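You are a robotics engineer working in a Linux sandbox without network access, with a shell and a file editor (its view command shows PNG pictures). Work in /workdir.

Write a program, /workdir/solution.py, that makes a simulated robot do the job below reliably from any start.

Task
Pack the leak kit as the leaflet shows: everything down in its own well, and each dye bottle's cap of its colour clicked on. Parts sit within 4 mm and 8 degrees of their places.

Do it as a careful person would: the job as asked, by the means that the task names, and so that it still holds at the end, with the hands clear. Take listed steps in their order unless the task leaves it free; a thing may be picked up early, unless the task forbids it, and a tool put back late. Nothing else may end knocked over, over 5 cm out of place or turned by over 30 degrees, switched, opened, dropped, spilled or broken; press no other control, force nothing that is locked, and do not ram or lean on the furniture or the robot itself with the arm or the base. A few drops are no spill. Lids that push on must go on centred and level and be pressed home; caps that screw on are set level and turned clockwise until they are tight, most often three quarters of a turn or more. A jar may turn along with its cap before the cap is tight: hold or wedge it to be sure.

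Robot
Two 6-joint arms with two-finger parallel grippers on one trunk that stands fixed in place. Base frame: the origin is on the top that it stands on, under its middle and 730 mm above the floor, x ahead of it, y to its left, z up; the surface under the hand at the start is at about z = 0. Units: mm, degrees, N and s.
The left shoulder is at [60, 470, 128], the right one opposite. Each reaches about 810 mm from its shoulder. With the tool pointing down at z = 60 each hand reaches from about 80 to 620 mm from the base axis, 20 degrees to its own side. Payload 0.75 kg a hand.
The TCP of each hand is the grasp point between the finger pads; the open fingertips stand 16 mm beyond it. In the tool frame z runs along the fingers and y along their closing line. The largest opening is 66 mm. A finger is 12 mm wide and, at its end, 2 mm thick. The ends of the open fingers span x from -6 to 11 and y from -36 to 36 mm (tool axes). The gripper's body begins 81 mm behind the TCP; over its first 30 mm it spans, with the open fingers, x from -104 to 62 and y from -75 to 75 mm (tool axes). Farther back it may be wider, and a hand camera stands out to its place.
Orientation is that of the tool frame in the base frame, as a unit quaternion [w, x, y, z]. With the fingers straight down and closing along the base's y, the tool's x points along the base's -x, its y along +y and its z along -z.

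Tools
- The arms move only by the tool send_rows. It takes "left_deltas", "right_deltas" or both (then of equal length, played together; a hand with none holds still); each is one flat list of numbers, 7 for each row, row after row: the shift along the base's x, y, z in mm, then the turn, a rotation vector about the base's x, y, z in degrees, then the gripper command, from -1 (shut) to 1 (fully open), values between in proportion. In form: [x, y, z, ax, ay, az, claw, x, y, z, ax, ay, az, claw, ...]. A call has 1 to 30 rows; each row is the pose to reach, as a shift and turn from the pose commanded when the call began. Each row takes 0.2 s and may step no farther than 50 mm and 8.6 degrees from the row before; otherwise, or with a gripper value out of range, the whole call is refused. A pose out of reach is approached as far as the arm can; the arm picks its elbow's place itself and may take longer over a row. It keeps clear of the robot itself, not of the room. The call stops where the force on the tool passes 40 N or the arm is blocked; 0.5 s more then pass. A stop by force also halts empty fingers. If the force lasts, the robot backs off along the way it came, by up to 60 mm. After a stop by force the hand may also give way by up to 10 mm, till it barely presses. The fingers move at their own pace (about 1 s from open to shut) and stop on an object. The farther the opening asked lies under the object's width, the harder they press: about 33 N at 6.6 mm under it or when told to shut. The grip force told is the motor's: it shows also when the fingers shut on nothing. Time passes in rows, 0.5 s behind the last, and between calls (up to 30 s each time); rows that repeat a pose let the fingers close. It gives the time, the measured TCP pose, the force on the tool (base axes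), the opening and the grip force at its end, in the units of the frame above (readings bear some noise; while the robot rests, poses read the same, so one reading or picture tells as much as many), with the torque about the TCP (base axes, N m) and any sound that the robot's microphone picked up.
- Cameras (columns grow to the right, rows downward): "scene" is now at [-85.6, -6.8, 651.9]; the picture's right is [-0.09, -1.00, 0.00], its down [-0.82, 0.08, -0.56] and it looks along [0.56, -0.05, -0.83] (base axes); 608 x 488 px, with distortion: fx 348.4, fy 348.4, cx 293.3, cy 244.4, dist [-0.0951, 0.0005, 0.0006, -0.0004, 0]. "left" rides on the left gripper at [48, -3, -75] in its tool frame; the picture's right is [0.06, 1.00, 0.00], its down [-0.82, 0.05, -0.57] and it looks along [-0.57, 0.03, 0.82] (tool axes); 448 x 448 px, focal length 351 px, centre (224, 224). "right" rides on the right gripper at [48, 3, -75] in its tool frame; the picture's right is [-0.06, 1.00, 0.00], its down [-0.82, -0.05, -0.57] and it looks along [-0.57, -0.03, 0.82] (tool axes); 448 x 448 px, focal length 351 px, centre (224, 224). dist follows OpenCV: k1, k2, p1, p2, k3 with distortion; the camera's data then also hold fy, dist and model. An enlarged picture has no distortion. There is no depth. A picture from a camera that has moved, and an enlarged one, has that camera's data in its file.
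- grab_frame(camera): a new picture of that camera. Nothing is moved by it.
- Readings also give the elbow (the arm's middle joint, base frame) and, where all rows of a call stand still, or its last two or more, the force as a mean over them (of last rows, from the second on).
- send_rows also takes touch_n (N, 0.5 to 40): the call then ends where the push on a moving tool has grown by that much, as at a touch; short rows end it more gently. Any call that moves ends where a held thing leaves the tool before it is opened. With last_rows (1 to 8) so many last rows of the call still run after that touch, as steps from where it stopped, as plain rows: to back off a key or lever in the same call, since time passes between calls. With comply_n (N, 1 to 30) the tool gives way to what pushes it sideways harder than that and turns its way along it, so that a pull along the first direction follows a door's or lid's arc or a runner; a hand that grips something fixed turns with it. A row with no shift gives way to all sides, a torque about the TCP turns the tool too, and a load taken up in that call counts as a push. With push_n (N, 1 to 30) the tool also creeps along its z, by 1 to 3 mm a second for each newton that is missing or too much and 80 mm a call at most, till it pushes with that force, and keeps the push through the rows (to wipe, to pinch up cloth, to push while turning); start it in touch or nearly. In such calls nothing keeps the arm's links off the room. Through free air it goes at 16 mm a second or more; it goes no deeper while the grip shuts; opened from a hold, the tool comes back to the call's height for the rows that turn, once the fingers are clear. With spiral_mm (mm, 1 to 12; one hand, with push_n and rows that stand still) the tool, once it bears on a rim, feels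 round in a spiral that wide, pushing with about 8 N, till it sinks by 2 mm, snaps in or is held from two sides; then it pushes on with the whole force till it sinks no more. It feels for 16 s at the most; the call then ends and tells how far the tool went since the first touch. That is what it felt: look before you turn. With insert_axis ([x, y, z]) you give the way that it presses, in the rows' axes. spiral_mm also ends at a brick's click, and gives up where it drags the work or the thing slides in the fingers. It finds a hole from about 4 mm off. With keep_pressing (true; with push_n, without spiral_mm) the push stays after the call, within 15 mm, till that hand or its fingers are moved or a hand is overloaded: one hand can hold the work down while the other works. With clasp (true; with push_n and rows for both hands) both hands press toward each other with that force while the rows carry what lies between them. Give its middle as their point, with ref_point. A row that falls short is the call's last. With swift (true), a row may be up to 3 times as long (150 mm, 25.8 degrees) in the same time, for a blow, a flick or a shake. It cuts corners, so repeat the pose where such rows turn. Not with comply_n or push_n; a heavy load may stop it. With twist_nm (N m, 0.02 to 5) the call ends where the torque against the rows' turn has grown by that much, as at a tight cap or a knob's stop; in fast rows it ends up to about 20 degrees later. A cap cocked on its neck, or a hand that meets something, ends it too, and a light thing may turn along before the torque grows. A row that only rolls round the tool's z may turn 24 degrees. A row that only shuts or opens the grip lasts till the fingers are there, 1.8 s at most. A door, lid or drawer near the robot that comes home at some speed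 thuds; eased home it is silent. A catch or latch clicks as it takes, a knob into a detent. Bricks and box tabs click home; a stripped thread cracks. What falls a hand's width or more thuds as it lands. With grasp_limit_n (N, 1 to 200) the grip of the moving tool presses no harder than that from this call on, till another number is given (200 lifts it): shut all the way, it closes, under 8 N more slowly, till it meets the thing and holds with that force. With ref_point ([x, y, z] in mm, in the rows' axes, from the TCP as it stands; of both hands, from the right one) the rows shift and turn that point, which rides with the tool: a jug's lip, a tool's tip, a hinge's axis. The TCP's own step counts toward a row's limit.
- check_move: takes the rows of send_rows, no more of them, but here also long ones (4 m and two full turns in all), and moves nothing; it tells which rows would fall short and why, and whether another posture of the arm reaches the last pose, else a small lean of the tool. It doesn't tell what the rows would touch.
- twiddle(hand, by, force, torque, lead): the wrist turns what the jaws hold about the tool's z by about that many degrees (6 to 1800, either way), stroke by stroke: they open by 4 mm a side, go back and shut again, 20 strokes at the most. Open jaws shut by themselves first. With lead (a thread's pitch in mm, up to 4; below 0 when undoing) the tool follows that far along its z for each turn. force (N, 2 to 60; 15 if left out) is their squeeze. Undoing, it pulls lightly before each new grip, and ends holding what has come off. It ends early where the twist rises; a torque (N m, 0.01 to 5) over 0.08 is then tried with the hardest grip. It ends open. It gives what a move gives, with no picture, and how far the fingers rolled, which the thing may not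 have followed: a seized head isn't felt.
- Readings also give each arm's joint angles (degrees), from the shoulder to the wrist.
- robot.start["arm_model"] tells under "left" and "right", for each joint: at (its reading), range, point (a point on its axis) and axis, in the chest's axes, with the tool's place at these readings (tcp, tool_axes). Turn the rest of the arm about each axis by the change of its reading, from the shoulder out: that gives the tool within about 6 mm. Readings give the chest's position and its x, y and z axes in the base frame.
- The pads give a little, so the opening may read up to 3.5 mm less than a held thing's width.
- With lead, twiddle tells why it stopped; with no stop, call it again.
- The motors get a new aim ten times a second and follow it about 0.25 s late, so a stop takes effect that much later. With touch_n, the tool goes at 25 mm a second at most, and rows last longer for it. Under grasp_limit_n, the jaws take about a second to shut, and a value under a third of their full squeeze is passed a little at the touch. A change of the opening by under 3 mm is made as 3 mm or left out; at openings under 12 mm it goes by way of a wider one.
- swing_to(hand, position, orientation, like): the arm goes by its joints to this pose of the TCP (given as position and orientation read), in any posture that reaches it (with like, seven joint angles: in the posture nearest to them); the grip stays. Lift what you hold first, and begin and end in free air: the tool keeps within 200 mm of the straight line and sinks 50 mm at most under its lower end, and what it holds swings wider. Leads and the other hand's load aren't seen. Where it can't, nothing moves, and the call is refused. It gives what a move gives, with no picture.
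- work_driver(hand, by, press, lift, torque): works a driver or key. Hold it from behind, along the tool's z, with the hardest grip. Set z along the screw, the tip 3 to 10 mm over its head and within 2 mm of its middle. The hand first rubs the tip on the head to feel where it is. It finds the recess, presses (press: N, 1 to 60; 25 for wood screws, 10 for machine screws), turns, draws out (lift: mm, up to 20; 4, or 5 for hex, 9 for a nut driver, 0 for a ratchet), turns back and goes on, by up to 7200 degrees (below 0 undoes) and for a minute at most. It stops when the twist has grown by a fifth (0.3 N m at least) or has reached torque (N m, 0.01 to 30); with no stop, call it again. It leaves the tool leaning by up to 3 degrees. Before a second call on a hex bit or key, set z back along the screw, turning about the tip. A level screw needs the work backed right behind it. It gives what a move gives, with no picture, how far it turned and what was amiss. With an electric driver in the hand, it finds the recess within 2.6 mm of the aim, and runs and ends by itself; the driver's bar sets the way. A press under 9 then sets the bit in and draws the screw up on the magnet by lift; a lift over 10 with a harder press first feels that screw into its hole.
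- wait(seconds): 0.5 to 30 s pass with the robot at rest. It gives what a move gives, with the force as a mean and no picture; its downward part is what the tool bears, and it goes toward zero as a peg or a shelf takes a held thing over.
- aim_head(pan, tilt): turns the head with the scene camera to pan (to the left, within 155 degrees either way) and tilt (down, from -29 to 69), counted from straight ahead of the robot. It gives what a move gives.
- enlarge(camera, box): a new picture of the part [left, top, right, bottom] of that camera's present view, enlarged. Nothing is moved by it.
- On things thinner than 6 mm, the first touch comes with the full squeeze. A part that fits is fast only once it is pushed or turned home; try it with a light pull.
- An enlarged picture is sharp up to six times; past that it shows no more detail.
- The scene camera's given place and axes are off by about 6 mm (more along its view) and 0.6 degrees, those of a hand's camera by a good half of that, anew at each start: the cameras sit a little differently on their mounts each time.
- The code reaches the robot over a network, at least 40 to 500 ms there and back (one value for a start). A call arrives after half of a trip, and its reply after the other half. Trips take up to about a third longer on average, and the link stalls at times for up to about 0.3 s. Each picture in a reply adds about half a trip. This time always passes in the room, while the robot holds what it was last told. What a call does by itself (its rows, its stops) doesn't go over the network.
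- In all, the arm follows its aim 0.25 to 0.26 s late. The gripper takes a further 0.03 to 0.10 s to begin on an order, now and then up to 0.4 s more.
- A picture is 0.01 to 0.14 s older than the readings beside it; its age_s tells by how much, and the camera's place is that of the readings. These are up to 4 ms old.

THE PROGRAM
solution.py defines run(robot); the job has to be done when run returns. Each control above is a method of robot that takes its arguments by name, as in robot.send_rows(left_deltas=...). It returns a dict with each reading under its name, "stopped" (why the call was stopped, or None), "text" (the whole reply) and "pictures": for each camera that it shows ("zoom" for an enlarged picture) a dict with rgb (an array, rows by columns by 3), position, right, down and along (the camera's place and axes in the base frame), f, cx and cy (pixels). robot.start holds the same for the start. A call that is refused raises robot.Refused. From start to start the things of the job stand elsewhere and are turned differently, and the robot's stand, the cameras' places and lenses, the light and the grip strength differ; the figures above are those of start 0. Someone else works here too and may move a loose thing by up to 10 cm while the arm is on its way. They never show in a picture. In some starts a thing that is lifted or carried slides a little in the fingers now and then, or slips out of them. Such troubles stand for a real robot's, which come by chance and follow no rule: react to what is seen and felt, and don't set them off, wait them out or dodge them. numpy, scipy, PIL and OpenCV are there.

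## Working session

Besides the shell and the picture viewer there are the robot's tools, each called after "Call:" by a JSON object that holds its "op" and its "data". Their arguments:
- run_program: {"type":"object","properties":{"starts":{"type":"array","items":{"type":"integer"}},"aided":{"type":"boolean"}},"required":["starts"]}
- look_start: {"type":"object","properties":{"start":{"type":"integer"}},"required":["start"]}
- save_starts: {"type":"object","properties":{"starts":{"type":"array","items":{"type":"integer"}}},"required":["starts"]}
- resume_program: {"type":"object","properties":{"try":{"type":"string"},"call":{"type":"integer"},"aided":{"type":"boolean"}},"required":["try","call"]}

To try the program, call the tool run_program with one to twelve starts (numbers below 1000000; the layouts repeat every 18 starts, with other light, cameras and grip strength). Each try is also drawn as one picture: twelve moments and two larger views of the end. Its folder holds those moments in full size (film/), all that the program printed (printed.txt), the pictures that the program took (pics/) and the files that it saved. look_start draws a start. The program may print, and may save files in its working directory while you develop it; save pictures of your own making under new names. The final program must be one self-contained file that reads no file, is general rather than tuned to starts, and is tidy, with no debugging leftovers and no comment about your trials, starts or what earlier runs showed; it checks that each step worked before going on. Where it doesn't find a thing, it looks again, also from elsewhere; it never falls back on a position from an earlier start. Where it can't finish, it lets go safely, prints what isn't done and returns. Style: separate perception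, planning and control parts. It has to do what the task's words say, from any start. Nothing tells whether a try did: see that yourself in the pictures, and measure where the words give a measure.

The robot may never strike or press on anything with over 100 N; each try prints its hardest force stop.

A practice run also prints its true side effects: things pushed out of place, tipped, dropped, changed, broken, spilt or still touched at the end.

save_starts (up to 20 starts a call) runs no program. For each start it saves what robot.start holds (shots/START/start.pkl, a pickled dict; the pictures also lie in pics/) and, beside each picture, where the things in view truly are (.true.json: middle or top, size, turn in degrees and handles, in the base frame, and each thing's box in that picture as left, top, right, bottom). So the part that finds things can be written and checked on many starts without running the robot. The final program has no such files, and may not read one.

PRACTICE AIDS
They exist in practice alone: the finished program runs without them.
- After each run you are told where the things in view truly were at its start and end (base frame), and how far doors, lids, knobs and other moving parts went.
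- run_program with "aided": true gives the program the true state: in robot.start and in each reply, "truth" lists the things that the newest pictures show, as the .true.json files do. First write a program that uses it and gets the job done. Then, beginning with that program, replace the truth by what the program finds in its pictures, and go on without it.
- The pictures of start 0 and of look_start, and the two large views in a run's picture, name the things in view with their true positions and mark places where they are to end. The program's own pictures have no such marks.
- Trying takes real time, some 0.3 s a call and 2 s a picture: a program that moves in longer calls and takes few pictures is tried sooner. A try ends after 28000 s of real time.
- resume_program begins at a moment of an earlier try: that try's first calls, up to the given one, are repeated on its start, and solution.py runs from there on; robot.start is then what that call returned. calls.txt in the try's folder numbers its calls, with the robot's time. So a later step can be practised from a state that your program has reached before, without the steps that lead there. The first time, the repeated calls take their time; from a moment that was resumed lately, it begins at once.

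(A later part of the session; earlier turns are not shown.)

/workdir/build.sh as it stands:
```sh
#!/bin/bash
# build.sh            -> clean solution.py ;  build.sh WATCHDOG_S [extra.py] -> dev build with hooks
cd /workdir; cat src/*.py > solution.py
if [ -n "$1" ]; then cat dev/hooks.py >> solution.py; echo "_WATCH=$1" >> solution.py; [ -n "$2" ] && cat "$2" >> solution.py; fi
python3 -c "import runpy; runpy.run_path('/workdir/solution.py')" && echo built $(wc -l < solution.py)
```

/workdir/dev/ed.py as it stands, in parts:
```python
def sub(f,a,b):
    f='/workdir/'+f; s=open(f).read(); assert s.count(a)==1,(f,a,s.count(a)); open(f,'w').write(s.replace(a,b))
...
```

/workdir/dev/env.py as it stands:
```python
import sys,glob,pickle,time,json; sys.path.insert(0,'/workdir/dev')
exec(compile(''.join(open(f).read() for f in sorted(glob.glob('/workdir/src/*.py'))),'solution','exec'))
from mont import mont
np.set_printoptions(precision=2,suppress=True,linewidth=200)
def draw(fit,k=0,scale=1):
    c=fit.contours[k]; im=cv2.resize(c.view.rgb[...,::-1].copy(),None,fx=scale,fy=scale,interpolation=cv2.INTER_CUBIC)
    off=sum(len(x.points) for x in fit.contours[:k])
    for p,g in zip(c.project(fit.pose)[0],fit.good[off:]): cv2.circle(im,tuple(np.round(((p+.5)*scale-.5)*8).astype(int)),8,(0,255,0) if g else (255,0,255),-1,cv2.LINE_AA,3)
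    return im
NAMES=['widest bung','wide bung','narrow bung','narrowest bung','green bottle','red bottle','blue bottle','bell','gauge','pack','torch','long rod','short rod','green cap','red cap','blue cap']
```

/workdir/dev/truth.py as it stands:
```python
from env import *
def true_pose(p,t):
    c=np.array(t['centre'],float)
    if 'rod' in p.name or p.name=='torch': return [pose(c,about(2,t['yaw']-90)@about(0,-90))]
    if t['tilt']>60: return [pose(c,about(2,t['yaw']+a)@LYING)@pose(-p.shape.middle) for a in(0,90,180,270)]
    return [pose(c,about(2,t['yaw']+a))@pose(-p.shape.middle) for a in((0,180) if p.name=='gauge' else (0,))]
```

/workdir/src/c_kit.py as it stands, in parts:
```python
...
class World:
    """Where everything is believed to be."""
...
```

```bash
cd /workdir && cat src/i_job.py
```

```text
# ======================================================================================
# The job: the leaflet's steps, with a check after each part and a way back from setbacks
# ======================================================================================

class Packer:
    def __init__(self, robot):
        self.world, self.moves_left = World(), 70
        self.finder = Finder(self.world, Overview(robot, self.arms))
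        self.hands = {name: Hand(robot, name, self.finder) for name in ('left', 'right')}
        self.planner = Planner(self.world, {name: hand.space for name, hand in self.hands.items()})

    def attempt(self, step, *arguments, tries=1):
        """Runs a step; after a setback, brings the hands to order. Tells whether the step ran through."""
        for _ in range(tries):
            try:
                step(*arguments)
                return True
            except Setback as setback:
                print('setback:', setback)
            for hand in 2 * list(self.hands.values()):
                with suppress(Setback):
                    hand.recover()
        return False

    def arms(self):
        return [body for hand in self.hands.values() for body in hand.outline()]

    def holder(self):
        return next((hand for hand in self.hands.values() if hand.part), None)

    def use(self, name):
        """The hand of this name, the other one being out of its way."""
        for other, hand in self.hands.items():
            if other != name:
                hand.park()
        return self.hands[name]

    def park(self):
        for hand in self.hands.values():
            hand.park()

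    def prepare(self):
        """Finds everything, and calibrates the arms."""
        for hand in self.hands.values():
            if not hand.kin.sightings:
                hand.swing_out()
        if self.world.leaflet is None and not self.finder.find_workplace():
            raise Setback('the case or the leaflet is not found')
        self.survey(thorough=False, hopeful=True)
        for name in self.hands:
            if not self.use(name).calibrate():
                raise Setback(f'the {name} hand does not see the case')

    def survey(self, thorough, hopeful):
        """Looks from the head for the parts that are missing, with the hands out of the way."""
        self.park()
        for part in self.finder.inventory(self.finder.panorama(), thorough, hopeful):
            self.finder.inspect(part)

    def scout(self, part):
        """Looks for a part from the hands."""
        places, chances = self.finder.hideouts()
        for name in self.hands:
            for view in self.use(name).scout(places, chances):
                if part in self.finder.inventory([view], True):
                    return

    def locate(self, part):
        """Checks that the loose parts still lie where they did, and looks for those that don't: from the head, and
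        for the part that is wanted now also from the hands."""
        self.finder.review([other for other in self.world.parts if other.pose is not None and not other.packed])
        if self.world.missing():
            self.survey(thorough=True, hopeful=False)
        if part.pose is None:
            self.scout(part)
        if part.pose is None:
            self.survey(thorough=True, hopeful=True)
        if part.pose is None:
            raise Setback(f'the {part.name} is not found')

    def judge(self, hand, part):
        """Looks how a part lies: from the hand where it is and, if that is at its well, also from the head."""
        world, view = self.world, hand.register(part.centre())
        if hand.see(part, view, 4):
            if part.bottle is None and world.near_seat(part, 8, 12, 30):
                hand.park()
                self.finder.triangulate(part, view)
                world.note_lean(part)
            world.settle(part)

    def examine(self, part):
        """The same from the nearer hand, sent there for the purpose."""
        hand = self.use('left' if part.centre()[1] > 0 else 'right')
        hand.overlook(part)
        self.judge(hand, part)

    def advance(self, part):
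        """Takes a part one move nearer to being packed."""
        self.locate(part)
        part.clicked = part.clicked and self.world.near_seat(part, 4, 4, 12)
        if part.clicked:
            return self.world.settle(part)
        if part.last is not None and part.bottle is None and self.world.near_seat(part, 6, 6, 12):
            return self.examine(part)
        for _ in range(3):
            part.steady.add(part.present_rest())
            usual = self.planner.pressing_move if self.world.lodged(part) else self.planner.first_move
            first = usual(part) or not part.cramped and self.planner.makeshift_move(part)
            if not first:
                return self.dislodge(part)
            hand = self.use(first[0])
            if hand.grasp(part, *first[1:]):
                if self.world.lodged(part):
                    hand.press_on()
                    return self.judge(hand, part)
                hand.lift()
                return self.deliver(hand)
        raise Setback(f'the pose of the {part.name} is in doubt')

    def dislodge(self, part):
        """Rolls a part that no hand can take into the open, once it has been looked at closely."""
        move, part.cramped = part.last is None and self.planner.rolling_move(part), False
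        if not move:
            return self.examine(part)
        hand = self.use(move[0])
        hand.roll(part, *move[1:])
        self.judge(hand, part)

    def deliver(self, hand, aside=False):
        """Carries the held part to its seat or to a stopover, and looks how it lies there."""
        part = hand.part
        for _ in range(4):
            move = self.planner.next_move(part, hand.arm.name, hand.held_grasp(), aside)
            if hand.put_back() if move.arm is None else hand.set_down(move):
                return self.judge(hand, part)
        raise Setback(f'the {part.name} keeps shifting in the fingers')

    def free_hands(self):
        """Sets down what a hand still holds after a setback."""
        for step in (lambda hand: self.deliver(hand, aside=True), Hand.put_back, Hand.abandon, Hand.let_go):
            if self.holder():
                self.attempt(step, self.holder())

    def pack(self, part):
        for _ in range(9):
            if self.moves_left and not part.packed and (part.bottle is None or part.bottle.packed):
                self.moves_left -= 1
                self.attempt(self.advance, part)
                self.free_hands()

    def check(self):
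        """Looks over the packed parts with the hands clear, and takes those that seem amiss as not packed."""
        self.park()
        self.finder.audit()


def run(robot):
    packer = Packer(robot)
    parts = list(packer.world.parts)
    if packer.attempt(packer.prepare, tries=2):
        for _ in range(3):
            for part in parts:
                packer.pack(part)
            done = [part.packed for part in parts]
            if packer.attempt(packer.check, tries=3) and all(part.packed for part in parts) or not any(done):
                break
    left = [part.name for part in parts if not part.packed]
    print('Not packed: ' + ', '.join(left) if left else 'The kit is packed.')
```

```bash
cd /workdir && cat src/h_hand.py
```

```text
# ======================================================================================
# Control: taking and setting down parts by sight
# ======================================================================================

class Hand:
    """An arm at work; hold is the held part's pose in the tool frame, span its width there, origin where it lay, and
    goal the tool's pose that it last set out for."""

    HOVER = 9.
    SQUASH = .7  # to this share of its width a bung gives in a firm grip
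    STRAIGHT = np.array([1.5, 1.5, 1, 1.5, 1.5, 1.2])
    OFFSETS = np.array([[0, 0, 0], [0, 0, 0], [.6, .6, 0], [-.6, -.6, 0], [.6, -.6, 0], [-.6, .6, 0]])
    LINK = Shape([Cone(58, -40, 58, 330, 'finger', spacing=60)])
    BODY = Shape([block((-30, 30), (-85, 85), (-125, -50), 'finger', spacing=60), block((-120, 70), (-32, 32), (-150, -65), 'finger', spacing=60),
                  Cone(48, -235, 48, -110, 'finger', spacing=60), block((-28, 30), (-62, 62), (-50, 22), 'finger', spacing=60)])

    def __init__(self, robot, name, finder):
        self.arm, self.finder, self.world = Arm(robot, name), finder, finder.world
        self.kin, self.space = self.arm.kin, Space(self.world, self.arm.kin)
        self.part, self.hold, self.span, self.origin, self.goal, self.parked = None, None, None, None, None, False

    def outline(self):
        """The bodies that stand for the arm in the scene camera's pictures."""
        T, elbow, wrist = (a[0] for a in self.kin.limbs(self.arm.joints()[None]))
        return [(self.LINK, pose(a, swing(Z, b - a))) for a, b in ((self.kin.shoulder, elbow), (elbow, wrist))] + [(self.BODY, T)]

    def travel(self, goal, roomy=35.):
        """Goes to a posture by a free route, the slower the less room there is."""
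        arm, self.parked, self.kin.fix = self.arm, False, np.eye(4)
        held, left_out = ((self.part, self.hold), [self.part.shape]) if self.part else (None, [])
        route = self.space.route(arm.joints(), goal, max(arm.width(), arm.opening), left_out, held, roomy)
        if route is None:
            raise Setback('no free route')
        arm.follow(route[0], np.clip(25 + 6 * route[1], 40, 150 if self.part else 210))
        if np.linalg.norm(difference(arm.tool(), self.kin.tool(goal))[:3]) > 14:
            arm.adrift = True
            raise Setback('the arm did not arrive')

    def park(self):
        if not self.parked:
            self.travel(self.kin.parking())
            self.parked = True

    def swing_out(self):
        """Leaves the starting posture outward, clear of the work, before anything is known about it."""
        self.arm.anchor()
        halfway, goal = self.arm.joints(), self.kin.parking()
        halfway[0] = (halfway[0] + goal[0]) / 2
        self.arm.follow([halfway, goal], 210)
        self.parked = True

    def see_case(self, view, point, doubt):
        """Fits the case in a view from the hand, given the covariance of how wrong it may be seen at a point."""
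        world = self.world
        reach = np.clip(2 * np.sqrt(np.trace(doubt[:3, :3])) + 4 * np.sqrt(np.trace(doubt[3:, 3:])), 4, 45)
        pivot, around = apply(inverse(world.case), [point])[0], self.world.bodies(world.case_shape)
        fit = Fit([view], world.case_shape, world.case, around, doubt, reach, pivot)
        if reach > 12:
            around = [(shape, fit.pose @ inverse(world.case) @ T) for shape, T in around]
            fit = Fit([view], world.case_shape, fit.pose, around, 2 * doubt, 8, pivot)
        return fit

    def register(self, point):
        """Takes a view, and sets the arm's pose right by the case as it shows round a point."""
        view, doubt = self.arm.look(), 2 * self.kin.doubt(self.arm.joints(), point)
        if self.part:
            self.part.pose = self.arm.tool() @ self.hold
        for more in (0, np.diag([7, 7, 1, .3, .3, 1.5]) ** 2):
            fit = self.see_case(view, point, doubt + more)
            if fit.quality > .55 and fit.count > 60:
                fix = self.world.case @ inverse(fit.pose)
                view.place, self.kin.fix = fix @ view.place, fix @ self.kin.fix
                break
        return view

    def outlooks(self, low, high, level=FOAM_TOP):
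        """Postures of many kinds with the tool in a box of the case's frame and the camera looking down; the camera's
        poses, and the spots at a level that it looks at."""
        random = np.random.default_rng(0)
        places = apply(self.world.case, random.uniform(low, high, (1500, 3)))
        lean, sideways, roll = random.uniform((-5, -25, -150), (45, 25, 150), (1500, 3)).T
        bearing = heading((places - self.kin.shoulder).T)
        q, strain = self.space.strain(pose(places, about(2, bearing) @ about(0, sideways) @ about(1, -lean) @ about(2, roll) @ DOWN))
        eyes = self.kin.tool(q) @ self.kin.lens()
        spots, ok = eyes[:, :3, 3] + eyes[:, :3, 2] * (level - eyes[:, 2:3, 3]) / eyes[:, 2:3, 2], (strain < .3) & (eyes[:, 2, 2] < -.6)
        return q[ok], eyes[ok], spots[ok]

    def calibrate(self, looks=7):
        """Looks at the case from postures that lie far apart, till the arm's errors are known."""
        postures, _, spots = self.outlooks((-110, -170, 65), (90, 170, 130))
        on_case = (np.abs(apply(inverse(self.world.case), spots)[:, :2]) < (65, 125)).all(1)
        postures, spots = postures[on_case], spots[on_case]
        weights, tried = np.array([4, 3, 3, 1.5, 1.5, .6]), [self.arm.joints()]
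        for _ in range(2 * looks):
            known = len(self.kin.sightings)
            if known >= looks:
                break
            margin = 16 if known > 1 else 42
            novelty = np.linalg.norm((postures[:, None] - tried) * weights, axis=-1)
            liking = (novelty.min(1) - .3 * novelty[:, -1]) if known else -novelty[:, 0] + 5 * np.minimum(novelty.min(1), 30)
            liking[self.space.gaps(postures, Gripper.FULL_OPENING, enough=margin) < margin] = -np.inf
            k = liking.argmax()
            tried.append(postures[k])
            try:
                self.travel(postures[k], margin + 19)
            except Setback:
                self.recover()
                continue
            view, q = self.arm.look(), self.arm.joints()
            fit = self.see_case(view, spots[k], 2 * self.kin.doubt(q, spots[k]))
            if fit.quality > .65:
                self.kin.learn(q, self.world.case @ inverse(fit.pose) @ view.place, spots[k], np.linalg.inv(fit.information))
        return len(self.kin.sightings) >= 3

    def shows(self, eyes, points, *left_out):
        """Which of these points the camera would show well from each of these poses, past the open fingers."""
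        local, fingers = apply(inverse(eyes), points), Gripper.shape(Gripper.FULL_OPENING)
        shown = ((np.abs(local[..., :2]) < .56 * local[..., 2:]) & (local[..., 2:] < 380)).all(-1)
        for eye, row in zip(eyes, shown):
            row[row] = in_sight(self.world.bodies(*left_out) + [(fingers, eye @ inverse(self.kin.lens()))], eye[:3, 3], points[row])
        return shown

    def overlook(self, part):
        """Goes where the camera has a good look at a part."""
        middle, self.arm.opening = apply(inverse(self.world.case), [part.centre()])[0], Gripper.FULL_OPENING
        postures, eyes, spots = self.outlooks(middle + (-110, -110, 50), middle + (110, 110, 120), part.centre()[2])
        cost = np.linalg.norm(spots - part.centre(), axis=1) + np.abs(postures[:, 3:] * (.3, 0, .1)).sum(1)
        cost[self.space.gaps(postures, self.arm.opening) < 16] = np.inf
        few = np.argsort(cost)[:min(np.isfinite(cost).sum(), 80)]
        if not len(few):
            raise Setback(f'the {part.name} is out of reach')
        shown = self.shows(eyes[few], apply(part.pose, part.skin), part.shape).mean(1)
        self.travel(postures[few[(cost[few] - 250 * shown).argmin()]])

    def scout(self, places, chances):
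        """Yields views of the likeliest of these places, and lowers the chances of those that they show."""
        (postures, eyes, _), self.arm.opening = self.outlooks((-150, -420, 80), (200, 420, 170)), Gripper.FULL_OPENING
        clear = np.flatnonzero(self.space.gaps(postures, self.arm.opening) > 20)[:200]
        postures, shown = postures[clear], self.shows(eyes[clear], places)
        for _ in range(5):
            best = (shown @ chances).argmax()
            chances[shown[best]] *= .15
            self.travel(postures[best])
            yield self.arm.look()

    def see(self, part, view, reach):
        """Fits a loose part in a view from the hand, and tells whether it is there; if not, its place is forgotten."""
        if part.bottle and self.world.lodged(part):
            return self.see_capped(part, view)
        around = self.world.bodies(part.shape)
        fit = best_fit(view, part, part.pose, around, [4, 4, 1.5, 1.5, 1.5, 8], reach)
        if fit.quality < .7:
            askew = best_fit(view, part, part.pose, around, 1.3 * ASKEW, 2 * reach)
            fit = askew if askew.merit > fit.merit + .06 * fit.expected + 3 else fit
        found = fit.quality < .55 and self.finder.search_near(part, view)
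        if found:
            fit = best_fit(view, part, found.pose, around, [2, 2, 1.5, 1.5, 1.5, 4], 4)
        part.pose = self.world.out_of_wall(part, fit.pose)
        if fit.quality < .45:
            part.misses.append(part.centre())
            self.world.lose(part)
        return part.pose is not None

    def see_capped(self, cap, view):
        """The same for a cap on its bottle, where it has few edges of its own."""
        bottle, around = cap.bottle, self.world.bodies(cap.shape, cap.bottle.shape)
        capped, bare = (Fit([view], shape, bottle.pose, around, [1, 1, .3, .5, .5, .1], 3) for shape in (cap.capped, bottle.shape))
        if capped.quality > max(bare.quality - .04, .3):
            bottle.pose, cap.pose = capped.pose, cap.nearest(capped.pose @ cap.seat, cap.pose)
        else:
            self.world.lose(cap)
        return cap.pose is not None

    def see_held(self, view, guess, spread, reach):
        """Fits the held part, also as it would look if it had given way as far as the fingers have closed."""
        part, tool = self.part, self.arm.tool()
        axes, pivot = np.kron(np.eye(2), tool[:3, :3]), apply(inverse(guess) @ tool, [Gripper.TIP - 4 * Z])[0]
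        share = (self.arm.width() + .4 + .04 * part.squeeze) / self.span
        shapes = [part.shape] + [part.squashed(inverse(tool) @ guess, share)] * int(.55 < share < .95)
        return max((Fit([view], shape, guess, self.world.bodies(part.shape), axes @ np.diag(np.square(spread)) @ axes.T,
                        reach, pivot) for shape in shapes), key=lambda fit: fit.merit)

    def check_hold(self, view, either_way=False):
        """Makes sure that the part is still in the fingers, and finds how it sits there now."""
        if self.arm.width() < 3:
            raise Setback('the fingers are empty')
        tool, slight = self.arm.tool(), [2, .6, 2, 1.5, 5, 1.5]
        fit = self.see_held(view, tool @ self.hold, slight, 4)
        if fit.quality < .65:
            wide = self.see_held(view, tool @ self.hold, [7, 1, 7, 8, 18, 10], 14)
            fit = wide if wide.merit > fit.merit + .06 * fit.expected + 3 else fit
        if fit.quality > .3:
            self.hold = inverse(tool) @ (right_way_round(fit, lambda T: self.see_held(view, T, slight, 3)) if either_way else fit).pose
        self.part.pose = tool @ self.hold

    def approach(self, part, tool, opening):
        """Lines up the fingers, open so far or (unless shut) more, above a pose at a part. Gives that pose as set right
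        by sight, or None where the part turns out to lie otherwise than planned for."""
        arm, world, grip, self.goal = self.arm, self.world, inverse(part.pose) @ tool, tool
        path = self.kin.solve(np.array([tool @ pose(-Planner.BACK * Z), tool @ pose(-22 * Z), shifted(tool, self.HOVER * Z), tool]))[0]
        arm.opening = opening and self.space.widest(path, opening, [part.shape])
        arm.anchor()
        self.travel(path[0])
        for reach in (7, 3):
            before = part.pose
            if not self.see(part, self.register(part.centre()) if world.by_case(part) else arm.look(), reach):
                raise Setback('it is not where it was')
            part.pose = part.nearest(part.pose, before)
            tool = part.pose @ grip
            change = difference(tool, self.goal)
            if np.linalg.norm(change[:3]) > 7 or np.linalg.norm(change[3:]) > 12:
                return None
            arm.glide(tool @ pose(-22 * Z) if reach > 3 else self.kin.tool(self.kin.heaved(self.kin.solve(tool)[0], self.HOVER)))
        arm.line_up(tool, Gripper.TIP, np.array([.8, .8, .8, 1.5, 1.5, 1.5]), 4)
        return tool

    def roll(self, part, tool, stroke):
        """Rolls a lying part by a stroke of the shut fingers, a little below its top."""
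        arm, tool = self.arm, self.approach(part, tool, 0)
        if tool is not None:
            top = self.world.level(part.centre()[:2]) + 2 * part.shape.high[0]
            tool = shifted(tool, min(top - 2 - apply(tool, Gripper.fingers(0))[:, 2].min(), 0) * Z)
            arm.lower(tool, Gripper.TIP, .8)
            arm.follow(self.kin.solve(shifted(tool, np.outer((0, .5, 1), stroke)))[0], 15)
            arm.heave(14)
            arm.glide(arm.tool() @ pose(-25 * Z))
            part.pose, self.goal = shifted(part.pose, stroke / 3), None

    def grasp(self, part, tool, grasp):
        """Goes to a part and closes the fingers on it; tells whether it lay as planned for."""
        arm, grip = self.arm, inverse(part.pose) @ tool
        tool = self.approach(part, tool, grasp.openings)
        if tool is None:
            return False
        if arm.lower(tool, Gripper.TIP) > 2.5:
            arm.grip(grasp.breadths + 4)
            part.cramped = arm.lower(tool, Gripper.TIP) > 3.5
            if part.cramped:
                raise Setback('the fingers are blocked')
        arm.grip(0, part.squeeze)
        if not grasp.widths * (self.SQUASH if part.winged else 1) - 7 < arm.width() < grasp.breadths + 7:
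            arm.grip(grasp.openings)
            raise Setback('the fingers did not close on it')
        self.part, self.origin, part.misses, self.hold = part, part.pose, [], grasp.skews @ inverse(arm.tool()) @ part.pose
        self.span, self.hold[1, 3], arm.clicked = float(grasp.widths), (grasp.skews @ inverse(grip))[1, 3], False
        return True

    def lift(self):
        self.arm.heave(16)
        self.check_hold(self.arm.look(), either_way=self.part.bottle is not None)

    def held_grasp(self):
        return Grasps(inverse(self.hold)[None], np.array([self.span]), np.zeros(1))

    def let_go(self):
        """Opens the fingers as far as there is room, higher up if they are wedged in the well, and draws them back."""
        arm, part = self.arm, self.part
        for last in (False, False, True):
            arm.relax()
            q = arm.joints()
            arm.grip(self.space.widest(np.array([q, self.kin.heaved(q, 10)]), self.held_grasp().releases[0], [part.shape]))
            if last or part.push or arm.width() > self.span + 2:
                break
            arm.grip(0, part.squeeze)
            arm.heave(5)
        part.clicked, self.part = arm.clicked and part.bottle is not None, None
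        arm.heave(10)
        arm.glide(arm.tool() @ pose(-25 * Z))

    def tolerance(self, play):
        """How far each shift and turn of the held part may be off, where it has so much play."""
        return np.array([play / 3, play / 3, .5, 1.2, 1.2, min(1.5, np.degrees(play / 3 / self.part.shape.reach))])

    def set_down(self, move):
        """Brings the held part over its target, lines it up by sight, lowers it and lets go. Gives up where the part
        has shifted in the fingers too far for this move."""
        arm, part, end, self.goal = self.arm, self.part, move.tool @ self.hold, move.tool
        lift = (end - move.target)[2, 3]
        depth, play = max(part.depth * move.final - lift, 0), part.play if move.final else 3.5
        self.travel(self.kin.heaved(self.kin.solve(shifted(move.tool, depth * Z))[0], self.HOVER))
        for offset in self.OFFSETS:
            for _ in range(3):
                view = self.register(end[:3, 3])
                self.check_hold(view)
                if part.bottle and move.final:
                    end = self.see_bottle(view)
                tool = shifted(part.nearest(end, part.pose), play * offset + part.bias) @ inverse(self.hold)
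                change, foot = difference(tool, move.tool), self.hold[:3, 3]
                if np.linalg.norm(change[:3]) > 6 or np.linalg.norm(change[3:]) > 8:
                    return False
                entry = shifted(tool, max(depth - 1.5, 0) * Z)
                if not arm.line_up(entry, foot, self.tolerance(play)):
                    break
            if self.insert(tool, depth) if move.final else arm.lower(tool, foot) < 6:
                part.pose = shifted(part.nearest(end, part.pose), -lift * Z)
                self.let_go()
                return True
            arm.heave(max(self.HOVER - arm.height(entry, foot), 3))
        raise Setback('it does not go in')

    def insert(self, tool, depth):
        """Lowers the held part till its foot is in, and then on; tells whether it got down or at least well in."""
        arm, part, foot, goal, first = self.arm, self.part, self.hold[:3, 3], (tool @ self.hold)[2, 3], max(depth - 5, 0)
        for last in (False, False, True):
            entered = arm.lower(shifted(tool, first * Z), foot, 2 if first else 1.2) < 2.5
            if first or last or np.linalg.norm(arm.stray(tool)[:2]) < .8 * part.play:
                break
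            arm.line_up(tool, foot, self.tolerance(part.play))
        if entered and first:
            self.drive_home(tool)
        self.check_hold(arm.look())
        if entered and (arm.clicked and part.bottle or part.pose[2, 3] - goal < max(depth - 8, 2.5)):
            return True
        self.world.note_lean(part)
        return False

    def drive_home(self, tool):
        """Takes the held part straight down, with a light push where a loose one sticks."""
        arm, part, foot = self.arm, self.part, self.hold[:3, 3]
        height = max(arm.height(tool, foot), 1)
        for level in np.linspace(height, 0, int(height / 8) + 2)[1:]:
            if arm.sink(shifted(tool, level * Z), foot, self.tolerance(part.play) + .5) > 3:
                break
        if part.push:
            self.press_home(tool)
        for _ in range(0 if part.push else 2):
            if arm.height(tool, foot) > 2:
                arm.press(4, 1.7 * arm.stray(tool), arm.height(tool, foot))
        arm.relax()

    def press_home(self, tool):
        """Presses a tight part ever harder, but the less the more the tool leans, and pushes back against all that
        would take the fingertips out of line. A cap is home when it snaps, or when it is down under the full force."""
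        arm, part = self.arm, self.part
        force, most, lean = 2., min(27, 14 / np.linalg.norm(tool[:2, 2])), np.zeros(6)
        for _ in range(10):
            stray, down = arm.stray(tool), arm.height(tool, self.hold[:3, 3]) < .8
            arm.clicked |= down and force > 26
            home = arm.clicked if part.bottle else down
            if home and (part.bottle or (np.abs(stray) < self.STRAIGHT).all()) or np.linalg.norm(arm.value('contact_force')) > 33:
                break
            force, lean = min(force + 3.5 * (not home), most), np.clip(lean + .7 * stray, -4 * self.STRAIGHT, 4 * self.STRAIGHT)
            arm.press(force, stray + lean)

    def press_on(self):
        """Presses home a part that has been gripped where it sticks, and lets go. A bung's wing has some play between
        the fingers, so they turn farther than it is to."""
        part = self.part
        self.check_hold(self.register(part.centre()))
        seat = part.nearest(self.world.seat(part), part.pose)
        self.drive_home(seat @ spin(2, np.clip(-.6 * self.world.offset(part)[5], -6, 6)) @ inverse(self.hold))
        part.pose = seat
        self.let_go()

    def see_bottle(self, view):
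        """Fits the bottle that the held cap is for, and gives the cap's seat on it."""
        bottle = self.part.bottle
        fit = Fit([view], bottle.shape, bottle.pose, self.world.bodies(bottle.shape), [.8, .8, .3, .3, .3, .1], 3)
        if fit.quality > .5:
            bottle.pose = fit.pose
        return self.world.seat(self.part)

    def put_back(self):
        """Sets the held part down where it was taken from."""
        return self.set_down(Move(0, target=self.origin, tool=self.origin @ inverse(self.hold)))

    def abandon(self):
        """Lowers the held part till it meets something, and lets go."""
        arm = self.arm
        for _ in range(12):
            if arm.lower(shifted(arm.tool(), -20 * Z), Gripper.TIP, 4) > 4:
                break
        self.part.pose = arm.tool() @ self.hold
        self.let_go()

    def recover(self):
        """After a setback: forgets the place of a part that has left the fingers, lets go of one that sticks in its
        seat, and frees the hand."""
        arm, part = self.arm, self.part
        if self.goal is not None:
            self.space.shunned.append(self.goal)
            self.goal = None
        if part:
            part.pose = arm.tool() @ self.hold
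            if arm.width() < 3:
                self.world.lose(part)
                self.part = None
            elif self.world.lodged(part):
                self.let_go()
            elif part.bottle and arm.clicked:  # the bottle has come up with its cap
                self.part, self.hold, self.origin = part.bottle, self.hold @ inverse(part.seat), part.bottle.pose
                part.clicked, part.bottle.packed = True, False
                self.world.settle(part)
        if arm.adrift:
            arm.heave(12)
            arm.anchor()
```

```bash
cd /workdir && cat dev/hooks.py && cat dev/lg.sh && cat dev/t_plan.py
```

```text
# ---------------- dev hooks ----------------
import sys,signal,pickle,time,os,traceback,functools
np.set_printoptions(precision=1,suppress=True,linewidth=250)
_L=None; _S=dict(t=0,n=0,calls=0,truth=None); _MOVES=[]
def _log(*a):
    print('%4.0f #%d'%(_S['t'],_S['calls']),*[('%.2f'%x if isinstance(x,float) else x) for x in a],file=_L,flush=True)
def _bark(*a): raise SystemExit('watchdog')
def _draw(fit,tag,k=0):
    _S['n']+=1; v=fit.views[k]; im=v.rgb[...,::-1].copy()
    if fit.expected and any(c.view is v for c in fit.contours):
        c=[c for c in fit.contours if c.view is v][0]
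        for p,g in zip(c.project(fit.pose)[0],fit.good[0 if c is fit.contours[0] else len(fit.contours[0].points):]): cv2.circle(im,tuple(np.round(p*8).astype(int).tolist()),8,(0,255,0) if g else (255,0,255),-1,cv2.LINE_AA,3)
    cv2.putText(im,'%d %s %.2f'%(_S['n'],tag,fit.quality),(3,14),0,.5,(255,255,255),1,cv2.LINE_AA)
    W=_S['world']; names={id(p.shape):p.name for p in W.parts}; names.update({id(p.capped):p.name+'ped' for p in W.parts if p.capped}); names[id(W.case_shape)]='case'; names[id(W.leaflet_shape)]='leaflet'; names.update({id(f):k for k,f in enumerate(W.fixtures)})
    pickle.dump(dict(tag=tag,png=cv2.imencode('.png',v.rgb)[1],f=v.f,centre=v.centre,place=v.place,shape=names.get(id(fit.shape)) or fit.shape._name,squash=getattr(fit.shape,'_squash',None),pose=fit.pose,pivot=fit.pivot,args=fit._args,truth=_S['truth'],case=W.case,
        around=[(names.get(id(s),getattr(s,'_opening',None)),T) for s,T in fit.around+v.screens()]),open('f%04d.pkl'%_S['n'],'wb'))
    cv2.imwrite('d%04d.jpg'%_S['n'],im,[1,80]); return 'd%d q%.2f/%d'%(_S['n'],fit.quality,fit.expected)
class _Robot:
    def __init__(s,r): s.r=r; s.start=r.start; s.Refused=r.Refused
    def __getattr__(s,k):
        def f(**a):
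            out=getattr(s.r,k)(**a); _S['calls']+=1; _S['t']=out.get('time_s',_S['t'])
            if out.get('stopped'): _log('STOPPED',out['stopped'])
            for line in out['text'].split('\n'):
                if any(w in line.lower() for w in('sound','click','thud','heard')) and k!='enlarge': _log('SOUND',line[:200])
            if k=='grab_frame': _S['pic']=out['pictures'][a['camera']]
            if out.get('truth'): _S['truth']=out['truth']
            return out
        return f
def _wrap(cls,name,after=None,before=None):
    old=getattr(cls,name)
    @functools.wraps(old)
    def new(s,*a,**k):
        t=time.process_time(); pre=before(s,*a,**k) if before else None
        r=old(s,*a,**k); _S['dt']=time.process_time()-t
        if after: after(s,r,pre,*a,**k)
        return r
    setattr(cls,name,new)
def _true(part):
    ts=[t for t in _S['truth'] or [] if t['name'].split()[-1]==part.name.split()[-1]]
    if not ts or part.pose is None: return ''
    t=min(ts,key=lambda t:np.linalg.norm(t['centre']-part.centre())); return 'TRUE %s tilt %s yaw %s'%(np.array(t['centre'])-apply(part.pose,[part.shape.middle])[0],t['tilt'],t['yaw'])
_wrap(World,'__init__',lambda s,*a:_S.update(world=s))
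_wrap(Fit,'__init__',lambda s,r,_,views,shape,guess,around,spread,reach=4.,*a,**k:setattr(s,'_args',(guess,spread,reach)))
_gs=Gripper.shape.__func__
def _gshape(c,o): r=_gs(c,o); r._opening=float(o); return r
Gripper.shape=classmethod(_gshape)
_sq=Part.squashed
def _squashed(s,hold,share): r=_sq(s,hold,share); r._name=s.name; r._squash=(hold,share); return r
Part.squashed=_squashed
_old_best=best_fit
def best_fit(view,part,guess,around,spread,reach):
    f=_old_best(view,part,guess,around,spread,reach); _log('   fit',part.name,_draw(f,part.name),difference(f.pose@pose(part.middle),part.nearest(guess,f.pose)@pose(part.middle))); return f
_old_rw=right_way_round
def right_way_round(fit,refit):
    f=_old_rw(fit,refit)
    if f is not fit: _log('FLIP',_draw(fit,'before'))
    return f
_wrap(Hand,'see_case',lambda s,f,_,v,p,d:_log('   case',_draw(f,'case'),difference(f.pose@pose(f.pivot),s.world.case@pose(f.pivot))))
_wrap(Hand,'see_held',lambda s,f,_,v,g,sp,r:_log('   held',_draw(f,'held'),difference(inverse(s.arm.tool())@f.pose@pose(f.pivot),s.hold@pose(f.pivot)),'w',s.arm.width(),'sq' if hasattr(f.shape,'_squash') else ''))
def _drift(s,*a):
    d=np.array(_S['pic']['position'])-(s.read_pose()@s.kin.mount)[:3,3]
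    if np.abs(d).max()>2.5: _log('DRIFT',d)
_wrap(Arm,'look',_drift)
def _miss(s,g,p): return difference(g@pose(p),s.kin.tool(s.kin.heaved(s.joints(),-s.height(g,p),p))@pose(p))
_wrap(Arm,'line_up',lambda s,r,n,g,p,*a:_log('   line',n[1][[0,1,3,4,5]],'->',_miss(s,g,p)[[0,1,3,4,5]],'h%.0f'%s.height(g,p),_S['calls']-n[0]),lambda s,g,p,*a:(_S['calls'],_miss(s,g,p)))
_wrap(Arm,'lower',lambda s,r,n,g,p,*a:_log('   lower',difference(s.tool()@pose(p),g@pose(p)),_S['calls']-n),lambda s,*a:_S['calls'])
_wrap(Arm,'sink',lambda s,r,n,g,p,*a:_log('   sink',difference(s.tool()@pose(p),g@pose(p))))
_wrap(Arm,'stray',lambda s,r,_,g:_log('   stray',r[[0,1,3,4,5]],'h%.1f'%s.height(g,Gripper.TIP),'F',np.array(s.value('contact_force')).round().astype(int)))
def _blocked(s,r,_,*a):
    if not r:
        _log('BLOCKED',s.part.name,_true(s.part)); _S['blk']=_S.get('blk',0)+1
        if _S['blk']>globals().get('_BLK',14): raise SystemExit('too many blocks')
_wrap(Hand,'insert',_blocked)
_wrap(Hand,'calibrate',lambda s,r,_,*a:_log('calibrated',s.arm.name,len(s.kin.sightings),s.kin.errors))
_wrap(Hand,'grasp',lambda s,r,_,p,*a:_log('  taken',r,_true(p)),lambda s,p,T,g:_log('TAKE',p.name,s.arm.name,p.centre(),'tilt %.0f'%angle_between(T[:3,2],-Z),'w',float(g.widths),'q',s.kin.solve(T)[0]))
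_wrap(Hand,'set_down',None,lambda s,m:_log('SET',s.part.name,'final' if m.final else m.target[:3,3],'cost',float(m.cost),'tilt %.0f'%angle_between(m.tool[:3,2],-Z),'lift %.1f'%(m.tool@s.hold-m.target)[2,3],'q',s.kin.solve(m.tool)[0]))
_wrap(Arm,'play',lambda s,r,pre,aims,**k:_MOVES.append(dict(h=s.name,call=_S['calls'],q0=pre[0],a0=pre[1],q=s.joints(),a=s.aim,n=len(aims),way=s.way)),lambda s,*a,**k:(s.joints(),s.aim))
_wrap(Arm,'grip',lambda s,r,_,o,*a:_log('   grip',float(o),'->',s.width(),s.value('grip_force')))
_wrap(Space,'route',lambda s,r,_,*a,**k:_log('   route',None if r is None else float(r[1].min()),_S['dt']) if r is None or r[1].min()<5 or _S['dt']>1.5 else 0)
_wrap(Planner,'first_move',lambda s,r,_,p:_log('   plan',p.name,r is not None,_S['dt']) if _S['dt']>1.5 or r is None else 0)
_wrap(Planner,'makeshift_move',lambda s,r,_,p:_log('MAKESHIFT',p.name,r and (r[0],rotvec(r[2].skews),s.spaces[r[0]].gaps(s.spaces[r[0]].kin.solve(r[1])[0][None],r[2].openings,[p.shape])),_S['dt']))
_wrap(Finder,'review',lambda s,r,_,*a:_log('GONE',[p.name for p in r]) if r else 0)
_wrap(Finder,'inventory',lambda s,r,_,*a:_log('FOUND',[(p.name,p.centre().round().tolist()) for p in r] if len(r)<8 else len(r),'missing',[p.name for p in s.world.missing()],_S['dt']))
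_wrap(Packer,'judge',lambda s,r,_,h,p:_log("PACKED" if p.packed else 'LEFT',p.name,None if p.pose is None else s.world.offset(p),_true(p)))
_wrap(Fit,'__init__',lambda s,r,_,views,*a,**k:_log('   both',_draw(s,'near'),_draw(s,'far',1),difference(s.pose@pose(s.pivot),s._args[0]@pose(s.pivot))) if len(views)>1 else 0)
_wrap(Finder,'search_near',lambda s,r,_,p,v:_log('NEAR',p.name,r and _draw(r,'near')))
_wrap(Hand,'roll',lambda s,r,_,p,*a:_log('  rolled',_true(p)),lambda s,p,T,st:_log('ROLL',p.name,s.arm.name,p.centre(),st,'z',T[:3,2]*100,'y',T[:3,1]*100,_true(p)))
_wrap(Packer,'scout',None,lambda s,p:_log('SCOUT',p.name))
_wrap(Hand,'overlook',None,lambda s,p:_log('OVERLOOK',p.name))
_wrap(Hand,'see_capped',lambda s,r,_,c,v:_log('   capped',r))
_wrap(Hand,'press_on',None,lambda s:_log('PRESS ON',s.part.name))
_wrap(Finder,'audit',lambda s,r,pre,*a:_log('AUDIT',[p.name for p in pre if not p.packed]),lambda s,*a:[p for p in s.world.parts if p.packed])
_wrap(Finder,'follow_case',lambda s,r,c,*a:_log('CASE MOVED',difference(s.world.case,c)) if c is not s.world.case else 0,lambda s,*a:s.world.case)
def _init(s,*a):
    _log('SETBACK',*a); Exception.__init__(s,*a); _S['set']=_S.get('set',0)+1
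    if _S['set']>globals().get('_MOST',8): raise SystemExit('too many setbacks')
Setback.__init__=_init
_run=run
def run(robot):
    global _L
    _L=open('log.txt','w'); signal.signal(signal.SIGALRM,_bark); signal.alarm(_WATCH); t=time.time()
    try: (_main if '_main' in globals() else _run)(_Robot(robot))
    except BaseException: traceback.print_exc(file=_L); print(traceback.format_exc()[-300:] if not isinstance(sys.exc_info()[1],SystemExit) else sys.exc_info()[1])
    finally: pickle.dump(_MOVES,open('moves.pkl','wb')); _log('END real %.0f cpu %.0f'%(time.time()-t,time.process_time())); signal.alarm(0)
#!/bin/bash
# lg.sh RUN [from] [to] : headline log ; lg.sh RUN from to all : all lines
f=/workdir/runs/$1/log.txt
if [ -n "$4" ]; then awk -v a=${2:-0} -v b=${3:-99999} '$2~/^#/ && $1>=a && $1<=b' $f | cut -c1-${W:-130}
else awk -v a=${2:-0} -v b=${3:-99999} '$2~/^#/ && $1>=a && $1<=b' $f | grep -vE '^\s*[0-9]+ #[0-9]+ +(fit|case|held|line|lower|sink|grip|press|taken|calibrated|route [0-9]) ' | sed 's/ q \[.*//; s/  */ /g; s/^ //; s/\[ /[/g' | cut -c1-${W:-130}; fi
from env import *
from truth import true_pose
class Rob: pass
def leaflet(k):
    LF={2:(193,-6,-4),4:(200,-100,-3),7:(184,85,-1.5),8:(186,-80,1.3),9:(186,-110,-2.2),13:(197,-78,11.7),14:(177,-36,1.3)}
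    return LF.get(k)
def world(k):
    r=Rob(); r.start=pickle.load(open(f'/workdir/shots/{k}/start.pkl','rb'))
    T=[t for t in json.load(open(f'/workdir/shots/{k}/pics/000_scene.true.json'))['things'] if 'leaf' not in t['name']]
    if len(T)<16: T=[t for t in pickle.load(open(f'/workdir/runs/010_start{k}/log.pkl','rb'))[1]['truth'] if 'leaf' not in t['name']]
    if len(T)<16: print(k,[t['name'] for t in T])
    W=World(); tr=dict(zip(NAMES,T)); rod=tr['long rod']['centre']; W.case=pose([rod[0]-172,rod[1]-15,42])
    pic=r.start['pictures']['scene']; K=np.array([[pic['f'],0,pic['cx']-.5],[0,pic['f'],pic['cy']-.5],[0,0,1]])
    pic=dict(pic,rgb=cv2.undistort(pic['rgb'],K,np.array(pic['dist'],float)))
    class Ov:
        fix=np.eye(4)
        def look(s,c,r): v=View(pic); v.place=s.fix@v.place; return v
    F=Finder(W,Ov()); F.find_leaflet(.3)
    for p in W.parts:
        t=tr.get(p.name,dict(centre=[W.case[0,3]+130,W.case[1,3],22],tilt=90,yaw=0)); P=true_pose(p,t)
        p.pose=P[0] if t['tilt']<60 or len(P)==1 else P[(k+len(p.name))%4]
        if len(P)!=1 or t['tilt']<60: p.pose=shifted(p.pose,max(0,W.level(p.pose[:2,3])-apply(p.pose,p.skin)[:,2].min())*Z)
    arms={h:Arm(r,h) for h in('left','right')}
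    return W,arms
if __name__=='__main__':
  for k in [int(a) for a in sys.argv[1:]] or range(18):
    W,arms=world(k); P=Planner(W,{h:Space(W,a.kin) for h,a in arms.items()}); t0=time.time(); out=[]; L=P
    for p in W.parts:
        s=p.name.replace('bottle','b').replace(' bung','').replace(' cap','c').replace(' rod','')+':'; worst=0
        for n in range(3):
            p.steady.add(p.present_rest()); f=P.first_move(p); rough=f is None
            if rough: f=L.makeshift_move(p); s+="~"
            if f is None: s+='NOPICK'; worst=99; break
            h,T,g=f; G=Grasps((inverse(p.pose)@T@inverse(g.skews))[None],g.widths[None],np.zeros(1))
            c=P.rate(h,p,T[None],g.openings,10,60,least=-9)[0]; s+='%s%d/%.0f'%(h[0],angle_between(T[:3,2],-Z),c)
            m=L.carry(p,G,{h:np.zeros(1)})
            if not np.isfinite(m.cost): m=L.carry(p,G,{h:np.zeros(1)},True); s+='?'
            if not np.isfinite(m.cost): s+='NOPLACE'; worst=99; break
            worst=max(worst,c,m.cost); s+='-%d'%angle_between(m.tool[:3,2],-Z)
            if m.final: s+='/%.0f'%m.cost; break
            p.pose=m.target; s+='%s>'%('F' if apply(m.target,p.skin)[:,2].min()>30 else 'M')+('u>' if 'cap' in p.name and m.target[2,2]>.9 else '')
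        p.pose=W.seat(p)
        if worst>13 or '~' in s or n>1: out.append(s)
    print(k,' '.join(out),'%.0fs'%(time.time()-t0),flush=True)
```

```bash
cd /workdir/dev && python3 - <<'E'
from ed import *
sub('../src/i_job.py','for _ in range(9):','for _ in range(12):')
sub('../src/i_job.py','World(), 70','World(), 80')
E
cd /workdir && grep -n "range(12)\|World(), " src/i_job.py; cat dev/ed.py; cd dev && timeout 560 python3 t_plan.py
```

```text
9:        self.world, self.moves_left = World(), 70
def sub(f,a,b):
    f='/workdir/'+f; s=open(f).read(); assert s.count(a)==1,(f,a,s.count(a)); open(f,'w').write(s.replace(a,b))
def cut(f,a,b,new):
    f='/workdir/'+f; s=open(f).read(); assert s.count(a)==1,(f,a,s.count(a)); i=s.index(a); j=s.index(b,i) if b else len(s); open(f,'w').write(s[:i]+new+s[j:])
0  6s
1 bluec:r0/1-0M>r30/3-60/4 redc:l10/1-10M>l40/4-50/5 9s
2 redc:l0/1-0M>l50/3-40/4 greenc:r10/1-10M>r30/3-60/4 9s
3 bluec:~r44/14-60/7 8s
4 short:l42/5-42/14 redc:l45/5-0M>l20/1-70/18 greenc:r45/6-0M>r30/3-60/4 11s
5 long:~r48/17-41/18 bluec:r0/1-0M>r30/3-60/3 redc:l10/1-10M>l50/3-40/6 9s
6 bluec:r20/1-20M>r30/3-60/4 redc:l0/1-0M>l50/3-40/4 greenc:r0/1-0M>r30/3-60/4 12s
7 redc:l10/1-10M>l40/4-50/3 8s
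8 bluec:r0/1-0M>r50/3-40/4 greenc:r0/1-0M>r30/3-60/4 9s
9 blue b:l0/1-0M>l50/3-40/3 redc:~l44/12-50/12 greenc:r24/10-20M>r30/3-60/4 17s
10  5s
11 greenc:r10/1-80/14 7s
12 bluec:r30/9-0M>r30/3-60/4 9s
13 long:r41/9-41/26 short:l42/5-42/14 bluec:r10/1-10M>r50/3-40/4 redc:l10/1-10M>l30/3-60/6 11s
14 redc:l10/1-17F>r40/3-50/5 9s
15 redc:l30/2-0M>l30/3-60/4 6s
16 short:l42/5-42/14 redc:l20/1-70/18 greenc:~r36/4-2M>r30/3-60/4 9s
17 bluec:r10/1-10M>r30/3-60/4 greenc:r30/3-0M>r30/3-60/3 12sTraceback (most recent call last):
  File "<stdin>", line 2, in <module>
  File "/workdir/dev/ed.py", line 2, in sub
    f='/workdir/'+f; s=open(f).read(); assert s.count(a)==1,(f,a,s.count(a)); open(f,'w').write(s.replace(a,b))
                       ~~~~^^^
FileNotFoundError: [Errno 2] No such file or directory: '/workdir/../src/i_job.py'
```

```bash
cd /workdir/dev && python3 - <<'E'
from ed import *
sub('src/i_job.py','for _ in range(9):','for _ in range(12):')
sub('src/i_job.py','World(), 70','World(), 80')
E
cd /workdir && ./build.sh 4500 && cp solution.py tmp/sol_031.py && ls runs | tr '\n' ' ' && free -m
```

```text
built 2647
002_start1 003_start0 004_start0 005_start0 006_start0 007_start0 007_start18 007_start36 008_start0 008_start18 008_start36 009_start0 009_start18 010_start1 010_start2 010_start3 010_start4 010_start5 010_start6 010_start7 010_start8 010_start9 011_start13 011_start14 011_start4 012_start7 013_start10 013_start7 014_start2 014_start20 015_start10 015_start7 016_start10 016_start7 017_start7 018_start7 019_start7 020_start10 020_start7 021_start0 021_start10 021_start13 021_start2 021_start4 021_start7 022_start0 022_start10 022_start13 022_start2 022_start4 022_start7 023_start11 023_start13 023_start14 023_start16 023_start17 023_start3 023_start4 023_start5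 023_start7 023_start9 024_start19 024_start21 024_start24 024_start26 024_start29 024_start30 024_start32 024_start33 024_start34 024_start54 026_start32 027_start32 028_start32 029_start32 030_start32                total        used        free      shared  buff/cache   available
Mem:            3984         441        3335          13         486        3543
Swap:              0           0           0
```

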